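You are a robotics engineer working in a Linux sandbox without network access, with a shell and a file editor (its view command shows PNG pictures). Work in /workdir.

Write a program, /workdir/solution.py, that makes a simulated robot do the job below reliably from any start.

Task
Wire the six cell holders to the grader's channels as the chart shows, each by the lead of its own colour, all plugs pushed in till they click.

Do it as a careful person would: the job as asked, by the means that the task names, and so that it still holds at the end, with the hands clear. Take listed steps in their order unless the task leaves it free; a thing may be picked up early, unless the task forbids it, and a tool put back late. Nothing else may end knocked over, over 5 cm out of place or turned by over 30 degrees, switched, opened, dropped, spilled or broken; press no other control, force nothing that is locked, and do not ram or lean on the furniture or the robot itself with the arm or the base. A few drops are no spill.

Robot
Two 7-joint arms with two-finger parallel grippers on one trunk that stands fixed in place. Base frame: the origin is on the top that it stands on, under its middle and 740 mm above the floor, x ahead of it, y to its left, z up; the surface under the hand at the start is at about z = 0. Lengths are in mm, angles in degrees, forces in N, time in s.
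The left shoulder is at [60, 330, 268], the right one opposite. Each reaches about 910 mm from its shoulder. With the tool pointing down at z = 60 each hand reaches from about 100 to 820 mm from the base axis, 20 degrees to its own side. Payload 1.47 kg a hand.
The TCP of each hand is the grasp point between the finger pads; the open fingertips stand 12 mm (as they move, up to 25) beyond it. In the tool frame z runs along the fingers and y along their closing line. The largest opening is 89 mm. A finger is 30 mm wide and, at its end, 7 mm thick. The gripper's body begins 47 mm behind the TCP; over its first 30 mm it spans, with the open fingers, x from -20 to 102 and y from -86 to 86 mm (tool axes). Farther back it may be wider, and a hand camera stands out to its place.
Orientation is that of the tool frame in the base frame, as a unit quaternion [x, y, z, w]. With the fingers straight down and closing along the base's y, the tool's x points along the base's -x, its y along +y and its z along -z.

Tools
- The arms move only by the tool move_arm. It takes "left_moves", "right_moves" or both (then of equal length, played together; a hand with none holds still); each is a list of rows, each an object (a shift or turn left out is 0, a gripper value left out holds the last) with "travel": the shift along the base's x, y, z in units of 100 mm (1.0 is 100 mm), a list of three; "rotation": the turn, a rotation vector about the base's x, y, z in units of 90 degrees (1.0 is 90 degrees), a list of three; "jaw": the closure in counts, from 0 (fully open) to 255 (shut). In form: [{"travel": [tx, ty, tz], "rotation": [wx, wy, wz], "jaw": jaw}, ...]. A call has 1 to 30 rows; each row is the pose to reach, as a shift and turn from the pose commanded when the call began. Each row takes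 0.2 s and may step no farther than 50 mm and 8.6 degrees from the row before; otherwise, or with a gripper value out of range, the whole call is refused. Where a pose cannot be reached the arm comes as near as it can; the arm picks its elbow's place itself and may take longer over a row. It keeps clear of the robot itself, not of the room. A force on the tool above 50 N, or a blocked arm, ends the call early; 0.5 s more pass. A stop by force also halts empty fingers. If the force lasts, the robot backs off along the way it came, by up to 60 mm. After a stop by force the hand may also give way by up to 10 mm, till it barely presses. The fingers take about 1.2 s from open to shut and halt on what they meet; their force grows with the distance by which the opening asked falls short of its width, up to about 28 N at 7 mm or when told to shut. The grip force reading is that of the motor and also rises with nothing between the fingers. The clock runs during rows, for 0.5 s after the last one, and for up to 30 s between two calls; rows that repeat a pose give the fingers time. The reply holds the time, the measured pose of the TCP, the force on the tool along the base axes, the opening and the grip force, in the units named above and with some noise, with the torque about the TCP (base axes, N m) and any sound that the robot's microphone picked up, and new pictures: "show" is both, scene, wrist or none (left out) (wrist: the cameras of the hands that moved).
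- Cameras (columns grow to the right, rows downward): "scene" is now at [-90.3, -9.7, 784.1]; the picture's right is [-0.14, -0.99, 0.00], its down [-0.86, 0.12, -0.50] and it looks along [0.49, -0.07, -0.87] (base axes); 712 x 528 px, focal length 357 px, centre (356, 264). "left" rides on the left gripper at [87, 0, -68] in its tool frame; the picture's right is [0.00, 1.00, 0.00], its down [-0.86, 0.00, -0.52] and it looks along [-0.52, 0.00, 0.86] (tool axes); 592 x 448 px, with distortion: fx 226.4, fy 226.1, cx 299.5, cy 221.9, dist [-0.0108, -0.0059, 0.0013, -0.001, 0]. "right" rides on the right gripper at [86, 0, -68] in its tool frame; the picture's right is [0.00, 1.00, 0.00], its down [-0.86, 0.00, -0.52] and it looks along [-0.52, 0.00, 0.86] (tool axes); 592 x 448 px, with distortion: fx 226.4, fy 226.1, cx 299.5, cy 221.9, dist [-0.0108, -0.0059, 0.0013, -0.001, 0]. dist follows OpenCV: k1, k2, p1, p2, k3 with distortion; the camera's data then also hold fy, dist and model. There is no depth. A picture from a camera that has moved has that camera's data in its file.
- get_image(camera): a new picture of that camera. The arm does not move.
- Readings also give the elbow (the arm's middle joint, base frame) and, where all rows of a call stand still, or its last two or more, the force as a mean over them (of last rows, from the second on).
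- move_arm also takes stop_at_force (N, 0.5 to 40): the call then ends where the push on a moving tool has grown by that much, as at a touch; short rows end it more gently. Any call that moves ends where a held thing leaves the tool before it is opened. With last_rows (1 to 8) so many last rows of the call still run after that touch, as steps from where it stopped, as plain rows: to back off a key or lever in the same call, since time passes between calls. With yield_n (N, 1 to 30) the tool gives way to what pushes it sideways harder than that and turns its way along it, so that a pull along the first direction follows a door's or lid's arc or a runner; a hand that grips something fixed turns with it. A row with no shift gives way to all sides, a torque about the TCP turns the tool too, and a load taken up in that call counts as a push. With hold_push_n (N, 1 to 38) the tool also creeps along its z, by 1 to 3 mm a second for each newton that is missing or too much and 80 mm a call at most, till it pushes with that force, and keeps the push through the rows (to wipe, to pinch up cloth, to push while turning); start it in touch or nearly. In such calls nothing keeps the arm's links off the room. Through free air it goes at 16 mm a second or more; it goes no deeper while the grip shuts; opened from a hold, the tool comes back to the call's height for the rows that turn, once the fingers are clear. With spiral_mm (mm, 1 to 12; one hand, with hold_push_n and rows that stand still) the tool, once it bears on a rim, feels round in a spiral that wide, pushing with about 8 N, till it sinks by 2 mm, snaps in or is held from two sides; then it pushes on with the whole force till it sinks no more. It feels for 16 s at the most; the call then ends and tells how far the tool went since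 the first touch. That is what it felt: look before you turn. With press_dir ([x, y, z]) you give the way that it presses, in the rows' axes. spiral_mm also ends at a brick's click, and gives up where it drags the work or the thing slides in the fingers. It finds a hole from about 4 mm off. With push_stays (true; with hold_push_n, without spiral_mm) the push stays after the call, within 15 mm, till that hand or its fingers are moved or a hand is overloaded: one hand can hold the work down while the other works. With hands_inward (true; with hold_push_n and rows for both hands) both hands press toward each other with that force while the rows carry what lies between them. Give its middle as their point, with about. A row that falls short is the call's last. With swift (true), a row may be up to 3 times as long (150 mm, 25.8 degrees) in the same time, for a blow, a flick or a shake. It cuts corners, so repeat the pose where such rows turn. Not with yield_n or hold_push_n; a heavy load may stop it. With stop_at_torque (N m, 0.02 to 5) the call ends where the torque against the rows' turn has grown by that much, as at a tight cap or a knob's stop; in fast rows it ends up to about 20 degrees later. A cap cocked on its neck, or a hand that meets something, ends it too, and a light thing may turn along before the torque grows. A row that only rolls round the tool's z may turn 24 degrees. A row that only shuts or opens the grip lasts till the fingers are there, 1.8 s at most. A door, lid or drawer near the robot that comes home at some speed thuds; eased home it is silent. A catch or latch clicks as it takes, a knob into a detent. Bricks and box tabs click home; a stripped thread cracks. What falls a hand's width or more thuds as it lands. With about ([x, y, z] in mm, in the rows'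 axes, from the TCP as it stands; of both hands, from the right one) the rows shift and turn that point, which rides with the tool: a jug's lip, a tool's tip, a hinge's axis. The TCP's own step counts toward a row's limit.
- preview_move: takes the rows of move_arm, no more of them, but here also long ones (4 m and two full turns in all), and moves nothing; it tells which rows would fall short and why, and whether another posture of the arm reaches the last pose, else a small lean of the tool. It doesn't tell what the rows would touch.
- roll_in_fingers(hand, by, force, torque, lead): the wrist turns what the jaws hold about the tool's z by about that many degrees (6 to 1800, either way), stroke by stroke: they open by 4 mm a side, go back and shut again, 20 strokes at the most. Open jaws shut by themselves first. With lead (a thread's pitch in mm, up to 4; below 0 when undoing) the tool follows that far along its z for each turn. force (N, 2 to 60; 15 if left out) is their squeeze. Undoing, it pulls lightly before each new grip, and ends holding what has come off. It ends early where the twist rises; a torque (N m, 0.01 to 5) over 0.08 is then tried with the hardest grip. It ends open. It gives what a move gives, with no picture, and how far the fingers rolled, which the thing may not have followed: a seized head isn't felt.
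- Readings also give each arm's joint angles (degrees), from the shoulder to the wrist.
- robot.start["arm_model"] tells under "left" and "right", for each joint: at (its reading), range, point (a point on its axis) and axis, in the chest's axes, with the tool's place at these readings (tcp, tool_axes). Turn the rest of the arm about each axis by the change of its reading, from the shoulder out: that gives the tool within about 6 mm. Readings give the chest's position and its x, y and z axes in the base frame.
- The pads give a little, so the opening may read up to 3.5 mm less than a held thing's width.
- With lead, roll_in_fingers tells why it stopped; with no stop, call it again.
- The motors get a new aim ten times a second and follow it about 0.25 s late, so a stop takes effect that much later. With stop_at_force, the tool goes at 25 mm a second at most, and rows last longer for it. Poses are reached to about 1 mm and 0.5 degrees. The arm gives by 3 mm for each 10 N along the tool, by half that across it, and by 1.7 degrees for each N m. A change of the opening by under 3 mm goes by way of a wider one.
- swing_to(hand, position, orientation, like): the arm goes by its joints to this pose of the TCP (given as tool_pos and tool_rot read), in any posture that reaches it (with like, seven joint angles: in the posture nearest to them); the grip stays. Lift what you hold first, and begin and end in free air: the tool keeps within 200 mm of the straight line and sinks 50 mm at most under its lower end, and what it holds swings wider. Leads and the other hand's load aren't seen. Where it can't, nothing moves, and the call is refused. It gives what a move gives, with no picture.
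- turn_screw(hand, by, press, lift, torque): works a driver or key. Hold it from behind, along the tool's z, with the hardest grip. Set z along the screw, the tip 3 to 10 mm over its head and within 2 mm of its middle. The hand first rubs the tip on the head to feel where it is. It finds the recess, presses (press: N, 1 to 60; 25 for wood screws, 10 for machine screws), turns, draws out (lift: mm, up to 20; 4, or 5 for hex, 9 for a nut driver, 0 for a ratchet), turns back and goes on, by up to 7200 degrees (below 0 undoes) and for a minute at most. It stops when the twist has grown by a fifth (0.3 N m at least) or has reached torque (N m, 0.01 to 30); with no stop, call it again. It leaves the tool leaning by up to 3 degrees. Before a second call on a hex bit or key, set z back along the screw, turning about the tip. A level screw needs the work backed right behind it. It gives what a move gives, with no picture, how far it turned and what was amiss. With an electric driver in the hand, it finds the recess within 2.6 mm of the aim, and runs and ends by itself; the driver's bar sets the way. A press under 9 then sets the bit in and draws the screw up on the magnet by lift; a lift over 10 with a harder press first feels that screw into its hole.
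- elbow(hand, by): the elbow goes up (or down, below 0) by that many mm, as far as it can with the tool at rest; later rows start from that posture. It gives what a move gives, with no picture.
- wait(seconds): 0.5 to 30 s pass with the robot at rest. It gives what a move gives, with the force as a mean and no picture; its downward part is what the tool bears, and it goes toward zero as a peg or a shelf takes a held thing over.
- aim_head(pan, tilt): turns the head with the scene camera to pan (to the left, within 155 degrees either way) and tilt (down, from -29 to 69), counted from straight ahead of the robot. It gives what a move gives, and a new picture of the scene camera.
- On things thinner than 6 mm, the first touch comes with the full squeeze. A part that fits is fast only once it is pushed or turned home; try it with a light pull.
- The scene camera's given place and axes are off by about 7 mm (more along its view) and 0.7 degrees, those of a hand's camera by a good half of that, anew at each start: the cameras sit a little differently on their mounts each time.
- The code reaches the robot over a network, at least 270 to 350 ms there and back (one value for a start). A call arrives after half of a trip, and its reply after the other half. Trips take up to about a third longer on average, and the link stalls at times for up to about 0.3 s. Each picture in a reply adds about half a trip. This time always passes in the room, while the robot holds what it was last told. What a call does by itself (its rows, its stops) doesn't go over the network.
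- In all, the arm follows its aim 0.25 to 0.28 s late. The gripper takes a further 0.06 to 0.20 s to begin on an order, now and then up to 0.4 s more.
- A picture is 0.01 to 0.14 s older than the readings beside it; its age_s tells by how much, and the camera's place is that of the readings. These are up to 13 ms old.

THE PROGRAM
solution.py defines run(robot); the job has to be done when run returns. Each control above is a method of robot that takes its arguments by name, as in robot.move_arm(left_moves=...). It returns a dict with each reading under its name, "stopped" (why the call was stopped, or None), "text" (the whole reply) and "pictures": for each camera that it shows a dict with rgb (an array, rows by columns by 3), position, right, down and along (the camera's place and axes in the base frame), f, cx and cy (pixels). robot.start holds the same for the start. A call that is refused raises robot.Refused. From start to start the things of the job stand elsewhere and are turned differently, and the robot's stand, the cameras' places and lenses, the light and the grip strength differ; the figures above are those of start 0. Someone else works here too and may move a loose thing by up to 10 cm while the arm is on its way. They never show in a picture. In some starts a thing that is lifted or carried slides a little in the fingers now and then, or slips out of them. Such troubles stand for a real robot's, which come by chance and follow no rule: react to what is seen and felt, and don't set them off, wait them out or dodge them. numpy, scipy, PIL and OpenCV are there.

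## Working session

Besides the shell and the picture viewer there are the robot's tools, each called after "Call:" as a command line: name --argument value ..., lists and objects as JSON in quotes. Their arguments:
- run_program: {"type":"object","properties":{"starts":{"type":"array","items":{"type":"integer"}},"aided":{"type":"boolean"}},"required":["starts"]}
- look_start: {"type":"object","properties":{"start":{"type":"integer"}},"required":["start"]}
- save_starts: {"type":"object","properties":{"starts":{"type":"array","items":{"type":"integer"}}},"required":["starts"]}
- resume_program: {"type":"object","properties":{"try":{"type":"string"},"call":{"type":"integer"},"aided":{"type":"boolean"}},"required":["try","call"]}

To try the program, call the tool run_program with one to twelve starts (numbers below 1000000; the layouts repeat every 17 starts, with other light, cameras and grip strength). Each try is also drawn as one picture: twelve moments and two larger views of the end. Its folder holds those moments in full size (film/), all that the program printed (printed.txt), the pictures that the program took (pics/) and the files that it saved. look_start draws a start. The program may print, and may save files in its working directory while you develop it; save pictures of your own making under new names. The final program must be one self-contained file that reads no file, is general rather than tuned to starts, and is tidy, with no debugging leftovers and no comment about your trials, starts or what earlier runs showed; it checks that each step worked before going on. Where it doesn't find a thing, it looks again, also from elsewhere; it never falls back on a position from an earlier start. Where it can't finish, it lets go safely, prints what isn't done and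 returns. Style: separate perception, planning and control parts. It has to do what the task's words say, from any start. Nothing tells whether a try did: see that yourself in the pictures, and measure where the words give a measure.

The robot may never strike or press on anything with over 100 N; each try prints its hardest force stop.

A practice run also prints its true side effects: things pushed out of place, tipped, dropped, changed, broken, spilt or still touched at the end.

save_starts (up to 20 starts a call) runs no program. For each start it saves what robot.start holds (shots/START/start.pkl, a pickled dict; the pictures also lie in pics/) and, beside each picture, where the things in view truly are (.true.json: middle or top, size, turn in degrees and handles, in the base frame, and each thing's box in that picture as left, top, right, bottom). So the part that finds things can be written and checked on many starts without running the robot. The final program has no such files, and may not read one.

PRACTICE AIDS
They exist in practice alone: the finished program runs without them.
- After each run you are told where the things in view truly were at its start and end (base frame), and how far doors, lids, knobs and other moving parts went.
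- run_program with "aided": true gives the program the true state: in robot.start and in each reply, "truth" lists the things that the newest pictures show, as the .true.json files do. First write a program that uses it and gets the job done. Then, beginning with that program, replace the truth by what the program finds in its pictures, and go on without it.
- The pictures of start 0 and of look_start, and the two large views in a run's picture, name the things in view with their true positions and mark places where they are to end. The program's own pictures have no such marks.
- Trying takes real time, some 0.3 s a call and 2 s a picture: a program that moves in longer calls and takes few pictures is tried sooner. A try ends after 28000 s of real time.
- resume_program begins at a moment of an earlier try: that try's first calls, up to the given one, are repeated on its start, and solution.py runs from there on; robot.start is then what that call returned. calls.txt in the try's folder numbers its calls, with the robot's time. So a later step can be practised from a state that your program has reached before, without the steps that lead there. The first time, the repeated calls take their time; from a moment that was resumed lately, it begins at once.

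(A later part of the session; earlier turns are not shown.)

Call:
run_program --starts '[2,4,7,14,0,12,15,16,1,6,9,10]' --aided true

```text
start 2: the program ran to its end; ended at 1793 s after 583 calls; force stops 0; side effects: none; picture: runs/023_start2/film.png
truly, at the start (base frame, mm): red lead middle [396.0, 172.0, 3.0]; red plug middle [373.0, 31.0, 7.0], turned -72.0 degrees; red plug middle [411.0, 21.0, 7.0], turned 96.0 degrees; white lead middle [382.0, -203.0, 3.0]; white plug middle [301.0, -83.0, 7.0], turned 123.0 degrees; white plug middle [333.0, -60.0, 7.0], turned 127.0 degrees; blue lead middle [310.0, 130.0, 3.0]; blue plug middle [213.0, 15.0, 7.0], turned 63.0 degrees; blue plug middle [247.0, -6.0, 7.0], turned -7.0 degrees; yellow lead middle [409.0, -296.0, 4.0]; yellow plug middle [363.0, -161.0, 7.0], turned 111.0 degrees; yellow plug middle [400.0, -145.0, 7.0], turned 128.0 degrees; green lead middle [289.0, 231.0, 3.0]; green plug middle [279.0, 83.0, 7.0], turned -78.0 degrees; green plug middle [324.0, 85.0, 7.0], turned -57.0 degrees; purple lead middle [301.0, -290.0, 3.0]
truly, at the end (base frame, mm): red lead middle [357.0, 166.0, 20.0]; red plug middle [430.0, 263.0, 37.0], turned 35.0 degrees; red plug middle [431.0, 10.0, 36.0], turned 95.0 degrees; white lead middle [379.0, 127.0, 47.0]; white plug middle [431.0, 53.0, 35.0], turned -154.0 degrees; white plug middle [431.0, 194.0, 37.0], turned -90.0 degrees; blue lead middle [353.0, 56.0, 22.0]; blue plug middle [430.0, 125.0, 37.0], turned 73.0 degrees; blue plug middle [431.0, -76.0, 36.0], turned 52.0 degrees; yellow lead middle [318.0, -183.0, 19.0]; yellow plug middle [429.0, -34.0, 36.0], turned 104.0 degrees; yellow plug middle [431.0, -235.0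, 36.0], turned -90.0 degrees; green lead middle [310.0, -208.0, 23.0]; green plug middle [430.0, -120.0, 36.0], turned 73.0 degrees; green plug middle [430.0, -303.0, 37.0], turned 3.0 degrees; purple lead middle [348.0, -332.0, 18.0]
All six leads are plugged in as the chart shows.
real 3386 cpu 178 calls 583 clock 1792.4

start 4: the program ran to its end; ended at 1521 s after 473 calls; force stops 0; side effects: none; picture: runs/023_start4/film.png
truly, at the start (base frame, mm): red lead middle [323.0, -13.0, 3.0]; red plug middle [260.0, -149.0, 7.0], turned 66.0 degrees; red plug middle [299.0, -155.0, 7.0], turned 89.0 degrees; white lead middle [267.0, -410.0, 8.0]; white plug middle [244.0, -255.0, 7.0], turned -6.0 degrees; white plug middle [288.0, -270.0, 7.0], turned -79.0 degrees; blue lead middle [174.0, 17.0, 3.0]; blue plug middle [121.0, -123.0, 7.0], turned 72.0 degrees; blue plug middle [159.0, -133.0, 7.0], turned 162.0 degrees; yellow lead middle [311.0, -402.0, 12.0]; yellow plug middle [328.0, -257.0, 7.0], turned 173.0 degrees; yellow plug middle [367.0, -263.0, 7.0], turned 167.0 degrees; green lead middle [181.0, 63.0, 5.0]; green plug middle [259.0, -60.0, 7.0], turned -51.0 degrees; green plug middle [293.0, -39.0, 7.0], turned 130.0 degrees; purple lead middle [251.0, -331.0, 5.0]
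truly, at the end (base frame, mm): red lead middle [257.0, 46.0, 18.0]; red plug middle [380.0, -90.0, 37.0], turned 90.0 degrees; red plug middle [381.0, 163.0, 36.0], turned -3.0 degrees; white lead middle [317.0, -82.0, 33.0]; white plug middle [380.0, 92.0, 36.0], turned -85.0 degrees; white plug middle [380.0, -49.0, 36.0], turned 76.0 degrees; blue lead middle [283.0, -45.0, 24.0]; blue plug middle [380.0, 25.0, 37.0], turned 24.0 degrees; blue plug middle [380.0, -177.0, 37.0], turned -49.0 degrees; yellow lead middle [304.0, -241.0, 28.0]; yellow plug middle [380.0, -333.0, 37.0], turned -72.0 degrees; yellow plug middle [380.0, -133.0, 37.0], turned -61.0 degrees; green lead middle [295.0, -259.0, 22.0]; green plug middle [379.0, -219.0, 36.0], turned 94.0 degrees; green plug middle [380.0, -403.0, 36.0], turned -139.0 degrees; purple lead middle [304.0, -394.0, 33.0]
All six leads are plugged in as the chart shows.
real 3299 cpu 150 calls 473 clock 1520.3

start 7: the program ran to its end; ended at 1266 s after 389 calls; force stops 0; side effects: none; picture: runs/023_start7/film.png
truly, at the start (base frame, mm): red lead middle [279.0, 9.0, 3.0]; red plug middle [246.0, -134.0, 7.0], turned 79.0 degrees; red plug middle [286.0, -139.0, 7.0], turned 52.0 degrees; white lead middle [309.0, -394.0, 4.0]; white plug middle [239.0, -261.0, 7.0], turned 21.0 degrees; white plug middle [274.0, -250.0, 7.0], turned 2.0 degrees; blue lead middle [127.0, 30.0, 3.0]; blue plug middle [162.0, -116.0, 7.0], turned 113.0 degrees; blue plug middle [200.0, -102.0, 7.0], turned 79.0 degrees; yellow lead middle [329.0, -357.0, 4.0]; yellow plug middle [317.0, -214.0, 7.0], turned -72.0 degrees; yellow plug middle [358.0, -205.0, 7.0], turned 111.0 degrees; green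 lead middle [299.0, 109.0, 3.0]; green plug middle [299.0, -41.0, 7.0], turned 117.0 degrees; green plug middle [338.0, -36.0, 7.0], turned 68.0 degrees; purple lead middle [192.0, -354.0, 3.0]
truly, at the end (base frame, mm): red lead middle [253.0, 13.0, 17.0]; red plug middle [381.0, -90.0, 36.0], turned -122.0 degrees; red plug middle [381.0, 163.0, 36.0], turned -67.0 degrees; white lead middle [302.0, -70.0, 27.0]; white plug middle [380.0, 93.0, 37.0], turned 178.0 degrees; white plug middle [380.0, -48.0, 37.0], turned 173.0 degrees; blue lead middle [244.0, -66.0, 13.0]; blue plug middle [381.0, -176.0, 36.0], turned 64.0 degrees; blue plug middle [380.0, 25.0, 36.0], turned 64.0 degrees; yellow lead middle [294.0, -203.0, 17.0]; yellow plug middle [380.0, -134.0, 36.0], turned 70.0 degrees; yellow plug middle [380.0, -334.0, 36.0], turned 93.0 degrees; green lead middle [277.0, -294.0, 21.0]; green plug middle [381.0, -220.0, 36.0], turned -118.0 degrees; green plug middle [380.0, -404.0, 36.0], turned -29.0 degrees; purple lead middle [260.0, -367.0, 12.0]
All six leads are plugged in as the chart shows.
real 2595 cpu 126 calls 389 clock 1265.4

start 14: the program ran to its end; ended at 1132 s after 340 calls; force stops 0; side effects: none; picture: runs/023_start14/film.png
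truly, at the start (base frame, mm): red lead middle [346.0, 171.0, 3.0]; red plug middle [315.0, 31.0, 7.0], turned 80.0 degrees; red plug middle [354.0, 19.0, 7.0], turned 72.0 degrees; white lead middle [296.0, -237.0, 3.0]; white plug middle [220.0, -108.0, 7.0], turned 136.0 degrees; white plug middle [257.0, -92.0, 7.0], turned 78.0 degrees; blue lead middle [89.0, 45.0, 3.0]; blue plug middle [137.0, -97.0, 7.0], turned 117.0 degrees; blue plug middle [173.0, -80.0, 7.0], turned 84.0 degrees; yellow lead middle [345.0, -338.0, 4.0]; yellow plug middle [311.0, -197.0, 7.0], turned -65.0 degrees; yellow plug middle [349.0, -186.0, 7.0], turned 81.0 degrees; green lead middle [360.0, 50.0, 3.0]; green plug middle [329.0, -96.0, 7.0], turned 99.0 degrees; green plug middle [369.0, -99.0, 7.0], turned 56.0 degrees; purple lead middle [193.0, -342.0, 3.0]
truly, at the end (base frame, mm): red lead middle [248.0, 77.0, 15.0]; red plug middle [380.0, -40.0, 37.0], turned 4.0 degrees; red plug middle [381.0, 213.0, 36.0], turned 85.0 degrees; white lead middle [244.0, 71.0, 17.0]; white plug middle [380.0, 3.0, 36.0], turned 128.0 degrees; white plug middle [379.0, 144.0, 36.0], turned -158.0 degrees; blue lead middle [242.0, -26.0, 16.0]; blue plug middle [380.0, -127.0, 36.0], turned -50.0 degrees; blue plug middle [380.0, 75.0, 36.0], turned 36.0 degrees; yellow lead middle [302.0, -154.0, 23.0]; yellow plug middle [380.0, -84.0, 37.0], turned 134.0 degrees; yellow plug middle [381.0, -285.0, 36.0], turned 162.0 degrees; green lead middle [259.0, -265.0, 12.0]; green plug middle [380.0, -170.0, 37.0], turned 41.0 degrees; green plug middle [380.0, -354.0, 37.0], turned -35.0 degrees; purple lead middle [260.0, -314.0, 16.0]
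All six leads are plugged in as the chart shows.
real 2287 cpu 97 calls 340 clock 1132.3

start 0: the program ran to its end; ended at 925 s after 312 calls; force stops 0; side effects: none; picture: runs/023_start0/film.png
truly, at the start (base frame, mm): red lead middle [374.0, 93.0, 3.0]; red plug middle [319.0, -47.0, 7.0], turned 90.0 degrees; red plug middle [358.0, -56.0, 7.0], turned 74.0 degrees; white lead middle [295.0, -369.0, 3.0]; white plug middle [303.0, -219.0, 7.0], turned 101.0 degrees; white plug middle [342.0, -226.0, 7.0], turned 47.0 degrees; blue lead middle [249.0, 168.0, 3.0]; blue plug middle [171.0, 39.0, 7.0], turned 90.0 degrees; blue plug middle [208.0, 24.0, 7.0], turned 94.0 degrees; yellow lead middle [387.0, -288.0, 3.0]; yellow plug middle [376.0, -139.0, 7.0], turned 86.0 degrees; yellow plug middle [416.0, -141.0, 7.0], turned 41.0 degrees; green lead middle [235.0, 170.0, 4.0]; green plug middle [273.0, 28.0, 7.0], turned -65.0 degrees; green plug middle [311.0, 40.0, 7.0], turned 54.0 degrees; purple lead middle [261.0, -199.0, 3.0]
truly, at the end (base frame, mm): red lead middle [362.0, 145.0, 21.0]; red plug middle [431.0, 10.0, 36.0], turned 62.0 degrees; red plug middle [431.0, 263.0, 36.0], turned 52.0 degrees; white lead middle [312.0, 155.0, 17.0]; white plug middle [430.0, 53.0, 36.0], turned 88.0 degrees; white plug middle [430.0, 194.0, 36.0], turned 153.0 degrees; blue lead middle [343.0, 65.0, 18.0]; blue plug middle [431.0, 125.0, 36.0], turned 49.0 degrees; blue plug middle [431.0, -76.0, 36.0], turned 22.0 degrees; yellow lead middle [336.0, -203.0, 25.0]; yellow plug middle [431.0, -34.0, 36.0], turned 84.0 degrees; yellow plug middle [430.0, -235.0, 36.0], turned 102.0 degrees; green lead middle [331.0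, -234.0, 24.0]; green plug middle [431.0, -120.0, 36.0], turned 7.0 degrees; green plug middle [430.0, -304.0, 37.0], turned 5.0 degrees; purple lead middle [331.0, -268.0, 32.0]
All six leads are plugged in as the chart shows.
real 1821 cpu 98 calls 312 clock 924.5

start 12: the program ran to its end; ended at 1094 s after 351 calls; force stops 0; side effects: none; picture: runs/023_start12/film.png
truly, at the start (base frame, mm): red lead middle [308.0, 82.0, 3.0]; red plug middle [309.0, -68.0, 7.0], turned 119.0 degrees; red plug middle [348.0, -62.0, 7.0], turned 31.0 degrees; white lead middle [307.0, -331.0, 3.0]; white plug middle [281.0, -184.0, 7.0], turned 9.0 degrees; white plug middle [320.0, -182.0, 7.0], turned 9.0 degrees; blue lead middle [126.0, 142.0, 3.0]; blue plug middle [166.0, -2.0, 7.0], turned 115.0 degrees; blue plug middle [203.0, 14.0, 7.0], turned 81.0 degrees; yellow lead middle [350.0, -295.0, 3.0]; yellow plug middle [360.0, -148.0, 7.0], turned 159.0 degrees; yellow plug middle [398.0, -153.0, 7.0], turned 103.0 degrees; green lead middle [317.0, 167.0, 3.0]; green plug middle [284.0, 21.0, 7.0], turned -95.0 degrees; green plug middle [324.0, 17.0, 7.0], turned -97.0 degrees; purple lead middle [182.0, -248.0, 3.0]
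truly, at the end (base frame, mm): red lead middle [352.0, 80.0, 24.0]; red plug middle [430.0, 262.0, 36.0], turned 74.0 degrees; red plug middle [430.0, 9.0, 36.0], turned 48.0 degrees; white lead middle [326.0, 46.0, 11.0]; white plug middle [430.0, 193.0, 36.0], turned -53.0 degrees; white plug middle [431.0, 52.0, 36.0], turned 84.0 degrees; blue lead middle [311.0, 30.0, 21.0]; blue plug middle [431.0, 125.0, 37.0], turned -11.0 degrees; blue plug middle [430.0, -76.0, 37.0], turned -22.0 degrees; yellow lead middle [370.0, -178.0, 21.0]; yellow plug middle [431.0, -34.0, 36.0], turned 144.0 degrees; yellow plug middle [430.0, -235.0, 37.0], turned -179.0 degrees; green lead middle [363.0, -119.0, 27.0]; green plug middle [430.0, -303.0, 36.0], turned -92.0 degrees; green plug middle [430.0, -119.0, 36.0], turned 26.0 degrees; purple lead middle [325.0, -274.0, 23.0]
All six leads are plugged in as the chart shows.
real 2251 cpu 101 calls 351 clock 1094.2

start 15: the program ran to its end; ended at 2053 s after 644 calls; force stops 1, the hardest at 136 N; side effects: none; picture: runs/023_start15/film.png
truly, at the start (base frame, mm): red lead middle [387.0, 97.0, 3.0]; red plug middle [362.0, -50.0, 7.0], turned 170.0 degrees; red plug middle [402.0, -52.0, 7.0], turned 134.0 degrees; white lead middle [282.0, -186.0, 3.0]; white plug middle [248.0, -38.0, 7.0], turned 102.0 degrees; white plug middle [288.0, -44.0, 7.0], turned 72.0 degrees; blue lead middle [186.0, 226.0, 3.0]; blue plug middle [183.0, 76.0, 7.0], turned 98.0 degrees; blue plug middle [222.0, 81.0, 7.0], turned 64.0 degrees; yellow lead middle [397.0, -344.0, 3.0]; yellow plug middle [371.0, -206.0, 7.0], turned 138.0 degrees; yellow plug middle [408.0, -192.0, 7.0], turned 84.0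 degrees; green lead middle [373.0, 165.0, 3.0]; green plug middle [337.0, 20.0, 7.0], turned 96.0 degrees; green plug middle [377.0, 16.0, 7.0], turned 53.0 degrees; purple lead middle [235.0, -301.0, 3.0]
truly, at the end (base frame, mm): red lead middle [370.0, -3.0, 21.0]; red plug middle [431.0, 9.0, 36.0], turned 73.0 degrees; red plug middle [290.0, 78.0, 9.0], turned 165.0 degrees; white lead middle [296.0, 121.0, 16.0]; white plug middle [430.0, 52.0, 35.0], turned 49.0 degrees; white plug middle [430.0, 193.0, 36.0], turned -105.0 degrees; blue lead middle [293.0, 31.0, 17.0]; blue plug middle [431.0, -76.0, 36.0], turned 100.0 degrees; blue plug middle [430.0, 125.0, 36.0], turned 42.0 degrees; yellow lead middle [329.0, -176.0, 12.0]; yellow plug middle [430.0, -34.0, 36.0], turned -116.0 degrees; yellow plug middle [430.0, -235.0, 37.0], turned 122.0 degrees; green lead middle [325.0, -208.0, 16.0]; green plug middle [431.0, -120.0, 36.0], turned 178.0 degrees; green plug middle [430.0, -304.0, 36.0], turned -89.0 degrees; purple lead middle [339.0, -295.0, 19.0]
Not done: the red plug of its holder, the white plug of its holder, the white plug of channel 1, the green plug of channel 5, the green plug of its holder (too many attempts were needed).
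real 3719 cpu 253 calls 644 clock 2052.8

start 16: the program ran to its end; ended at 925 s after 313 calls; force stops 0; side effects: none; picture: runs/023_start16/film.png
truly, at the start (base frame, mm): red lead middle [368.0, 226.0, 4.0]; red plug middle [377.0, 74.0, 7.0], turned -83.0 degrees; red plug middle [416.0, 88.0, 7.0], turned -62.0 degrees; white lead middle [309.0, -236.0, 3.0]; white plug middle [281.0, -89.0, 7.0], turned 115.0 degrees; white plug middle [321.0, -87.0, 7.0], turned 61.0 degrees; blue lead middle [280.0, 87.0, 3.0]; blue plug middle [197.0, -38.0, 7.0], turned 58.0 degrees; blue plug middle [233.0, -55.0, 7.0], turned -153.0 degrees; yellow lead middle [385.0, -248.0, 3.0]; yellow plug middle [371.0, -99.0, 7.0], turned 87.0 degrees; yellow plug middle [411.0, -101.0, 7.0], turned 43.0 degrees; green lead middle [352.0, 151.0, 4.0]; green plug middle [297.0, 13.0, 7.0], turned -26.0 degrees; green plug middle [333.0, 2.0, 7.0], turned 18.0 degrees; purple lead middle [225.0, -311.0, 3.0]
truly, at the end (base frame, mm): red lead middle [334.0, 128.0, 22.0]; red plug middle [430.0, 8.0, 36.0], turned 65.0 degrees; red plug middle [431.0, 263.0, 36.0], turned 86.0 degrees; white lead middle [343.0, 70.0, 32.0]; white plug middle [429.0, 53.0, 36.0], turned 74.0 degrees; white plug middle [430.0, 193.0, 36.0], turned -120.0 degrees; blue lead middle [334.0, 60.0, 30.0]; blue plug middle [430.0, -76.0, 37.0], turned 4.0 degrees; blue plug middle [430.0, 125.0, 37.0], turned 40.0 degrees; yellow lead middle [320.0, -154.0, 14.0]; yellow plug middle [431.0, -34.0, 36.0], turned 96.0 degrees; yellow plug middle [430.0, -235.0, 38.0], turned 146.0 degrees; green lead middle [350.0, -139.0, 32.0]; green plug middle [430.0, -303.0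, 37.0], turned 87.0 degrees; green plug middle [430.0, -119.0, 36.0], turned 35.0 degrees; purple lead middle [343.0, -296.0, 14.0]
All six leads are plugged in as the chart shows.
real 1866 cpu 95 calls 313 clock 924.5

start 1: the program ran to its end; ended at 1005 s after 310 calls; force stops 0; side effects: none; picture: runs/023_start1/film.png
truly, at the start (base frame, mm): red lead middle [355.0, 51.0, 3.0]; red plug middle [332.0, -97.0, 7.0], turned 103.0 degrees; red plug middle [372.0, -97.0, 7.0], turned -133.0 degrees; white lead middle [281.0, -336.0, 3.0]; white plug middle [287.0, -185.0, 7.0], turned 0.0 degrees; white plug middle [324.0, -195.0, 7.0], turned -21.0 degrees; blue lead middle [260.0, 49.0, 3.0]; blue plug middle [180.0, -77.0, 7.0], turned -179.0 degrees; blue plug middle [215.0, -96.0, 7.0], turned 51.0 degrees; yellow lead middle [349.0, -365.0, 3.0]; yellow plug middle [364.0, -216.0, 7.0], turned 76.0 degrees; yellow plug middle [402.0, -225.0, 7.0], turned 31.0 degrees; green lead middle [269.0, 141.0, 4.0]; green plug middle [300.0, 4.0, 7.0], turned -71.0 degrees; green plug middle [345.0, 5.0, 7.0], turned -58.0 degrees; purple lead middle [240.0, -419.0, 3.0]
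truly, at the end (base frame, mm): red lead middle [339.0, 91.0, 20.0]; red plug middle [430.0, -40.0, 36.0], turned 31.0 degrees; red plug middle [431.0, 213.0, 37.0], turned 16.0 degrees; white lead middle [297.0, 63.0, 15.0]; white plug middle [430.0, 2.0, 36.0], turned 165.0 degrees; white plug middle [430.0, 144.0, 37.0], turned 147.0 degrees; blue lead middle [352.0, 9.0, 21.0]; blue plug middle [430.0, -126.0, 37.0], turned 29.0 degrees; blue plug middle [430.0, 75.0, 37.0], turned 28.0 degrees; yellow lead middle [341.0, -252.0, 16.0]; yellow plug middle [431.0, -84.0, 36.0], turned -150.0 degrees; yellow plug middle [430.0, -285.0, 37.0], turned 101.0 degrees; green lead middle [306.0, -273.0, 16.0]; green plug middle [430.0, -170.0, 36.0], turned -136.0 degrees; green plug middle [430.0, -354.0, 36.0], turned 30.0 degrees; purple lead middle [306.0, -316.0, 20.0]
All six leads are plugged in as the chart shows.
real 1919 cpu 101 calls 310 clock 1004.8

start 6: the program ran to its end; ended at 1656 s after 545 calls; force stops 0; side effects: none; picture: runs/023_start6/film.png
truly, at the start (base frame, mm): red lead middle [370.0, 75.0, 4.0]; red plug middle [310.0, -61.0, 7.0], turned 31.0 degrees; red plug middle [349.0, -56.0, 7.0], turned 87.0 degrees; white lead middle [294.0, -299.0, 4.0]; white plug middle [280.0, -150.0, 7.0], turned 55.0 degrees; white plug middle [320.0, -151.0, 7.0], turned -117.0 degrees; blue lead middle [276.0, 152.0, 4.0]; blue plug middle [199.0, 23.0, 7.0], turned -79.0 degrees; blue plug middle [235.0, 9.0, 7.0], turned 72.0 degrees; yellow lead middle [381.0, -281.0, 3.0]; yellow plug middle [362.0, -132.0, 7.0], turned 89.0 degrees; yellow plug middle [402.0, -133.0, 7.0], turned 44.0 degrees; green lead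 middle [255.0, 169.0, 4.0]; green plug middle [307.0, 30.0, 7.0], turned -60.0 degrees; green plug middle [343.0, 47.0, 7.0], turned 173.0 degrees; purple lead middle [259.0, -281.0, 4.0]
truly, at the end (base frame, mm): red lead middle [375.0, 118.0, 35.0]; red plug middle [430.0, 9.0, 36.0], turned 149.0 degrees; red plug middle [430.0, 263.0, 37.0], turned 18.0 degrees; white lead middle [303.0, 91.0, 12.0]; white plug middle [431.0, 194.0, 36.0], turned 32.0 degrees; white plug middle [431.0, 53.0, 36.0], turned 78.0 degrees; blue lead middle [385.0, -31.0, 34.0]; blue plug middle [430.0, -77.0, 37.0], turned -90.0 degrees; blue plug middle [430.0, 125.0, 37.0], turned -90.0 degrees; yellow lead middle [298.0, -156.0, 10.0]; yellow plug middle [430.0, -34.0, 35.0], turned 32.0 degrees; yellow plug middle [430.0, -235.0, 36.0], turned 49.0 degrees; green lead middle [337.0, -154.0, 16.0]; green plug middle [430.0, -119.0, 36.0], turned 176.0 degrees; green plug middle [430.0, -303.0, 36.0], turned -98.0 degrees; purple lead middle [338.0, -190.0, 27.0]
All six leads are plugged in as the chart shows.
real 3830 cpu 164 calls 545 clock 1655.5

start 9: the program ran to its end; ended at 1330 s after 415 calls; force stops 0; side effects: none; picture: runs/023_start9/film.png
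truly, at the start (base frame, mm): red lead middle [390.0, 146.0, 3.0]; red plug middle [363.0, 4.0, 7.0], turned 90.0 degrees; red plug middle [402.0, -5.0, 7.0], turned 85.0 degrees; white lead middle [340.0, -179.0, 3.0]; white plug middle [245.0, -64.0, 7.0], turned 149.0 degrees; white plug middle [279.0, -43.0, 7.0], turned 77.0 degrees; blue lead middle [271.0, 146.0, 3.0]; blue plug middle [173.0, 32.0, 7.0], turned 122.0 degrees; blue plug middle [207.0, 10.0, 7.0], turned 133.0 degrees; yellow lead middle [401.0, -236.0, 4.0]; yellow plug middle [373.0, -98.0, 7.0], turned 109.0 degrees; yellow plug middle [410.0, -84.0, 7.0], turned 84.0 degrees; green lead middle [295.0, 240.0, 4.0]; green plug middle [287.0, 89.0, 7.0], turned -85.0 degrees; green plug middle [329.0, 95.0, 7.0], turned 122.0 degrees; purple lead middle [266.0, -349.0, 3.0]
truly, at the end (base frame, mm): red lead middle [358.0, 167.0, 21.0]; red plug middle [431.0, 263.0, 36.0], turned 27.0 degrees; red plug middle [430.0, 10.0, 37.0], turned 55.0 degrees; white lead middle [298.0, 108.0, 37.0]; white plug middle [429.0, 52.0, 36.0], turned 121.0 degrees; white plug middle [431.0, 194.0, 36.0], turned -104.0 degrees; blue lead middle [292.0, 20.0, 13.0]; blue plug middle [430.0, -77.0, 36.0], turned 46.0 degrees; blue plug middle [430.0, 125.0, 36.0], turned -57.0 degrees; yellow lead middle [334.0, -144.0, 22.0]; yellow plug middle [430.0, -34.0, 36.0], turned 153.0 degrees; yellow plug middle [430.0, -235.0, 37.0], turned 122.0 degrees; green lead middle [316.0, -175.0, 16.0]; green plug middle [430.0, -303.0, 36.0], turned -84.0 degrees; green plug middle [430.0, -121.0, 36.0], turned -84.0 degrees; purple lead middle [345.0, -303.0, 18.0]
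All six leads are plugged in as the chart shows.
real 2674 cpu 129 calls 415 clock 1329.6

start 10: the program ran to its end; ended at 2180 s after 713 calls; force stops 0; side effects: none; picture: runs/023_start10/film.png
truly, at the start (base frame, mm): red lead middle [372.0, 156.0, 3.0]; red plug middle [335.0, 10.0, 7.0], turned 88.0 degrees; red plug middle [375.0, 6.0, 7.0], turned 69.0 degrees; white lead middle [162.0, -125.0, 3.0]; white plug middle [237.0, 5.0, 7.0], turned 74.0 degrees; white plug middle [268.0, -20.0, 7.0], turned 20.0 degrees; blue lead middle [195.0, 272.0, 3.0]; blue plug middle [190.0, 122.0, 7.0], turned 97.0 degrees; blue plug middle [230.0, 126.0, 7.0], turned 64.0 degrees; yellow lead middle [390.0, -248.0, 3.0]; yellow plug middle [369.0, -103.0, 7.0], turned 107.0 degrees; yellow plug middle [409.0, -97.0, 7.0], turned 74.0 degrees; green lead middle [331.0, 230.0, 3.0]; green plug middle [275.0, 91.0, 7.0], turned 86.0 degrees; green plug middle [314.0, 81.0, 7.0], turned 59.0 degrees; purple lead middle [242.0, -286.0, 3.0]
truly, at the end (base frame, mm): red lead middle [387.0, 218.0, 33.0]; red plug middle [428.0, 61.0, 36.0], turned -95.0 degrees; red plug middle [431.0, 313.0, 37.0], turned -179.0 degrees; white lead middle [294.0, 175.0, 17.0]; white plug middle [430.0, 243.0, 36.0], turned -153.0 degrees; white plug middle [431.0, 103.0, 36.0], turned -3.0 degrees; blue lead middle [241.0, 86.0, 10.0]; blue plug middle [430.0, -26.0, 37.0], turned 14.0 degrees; blue plug middle [232.0, 126.0, 7.0], turned 11.0 degrees; yellow lead middle [291.0, -102.0, 14.0]; yellow plug middle [429.0, 15.0, 36.0], turned -133.0 degrees; yellow plug middle [428.0, -185.0, 36.0], turned 137.0 degrees; green lead middle [300.0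, -159.0, 27.0]; green plug middle [430.0, -70.0, 36.0], turned 32.0 degrees; green plug middle [430.0, -254.0, 37.0], turned -90.0 degrees; purple lead middle [325.0, -235.0, 13.0]
Not done: the blue plug of its holder (too many attempts were needed).
real 3834 cpu 255 calls 713 clock 2180.3
```

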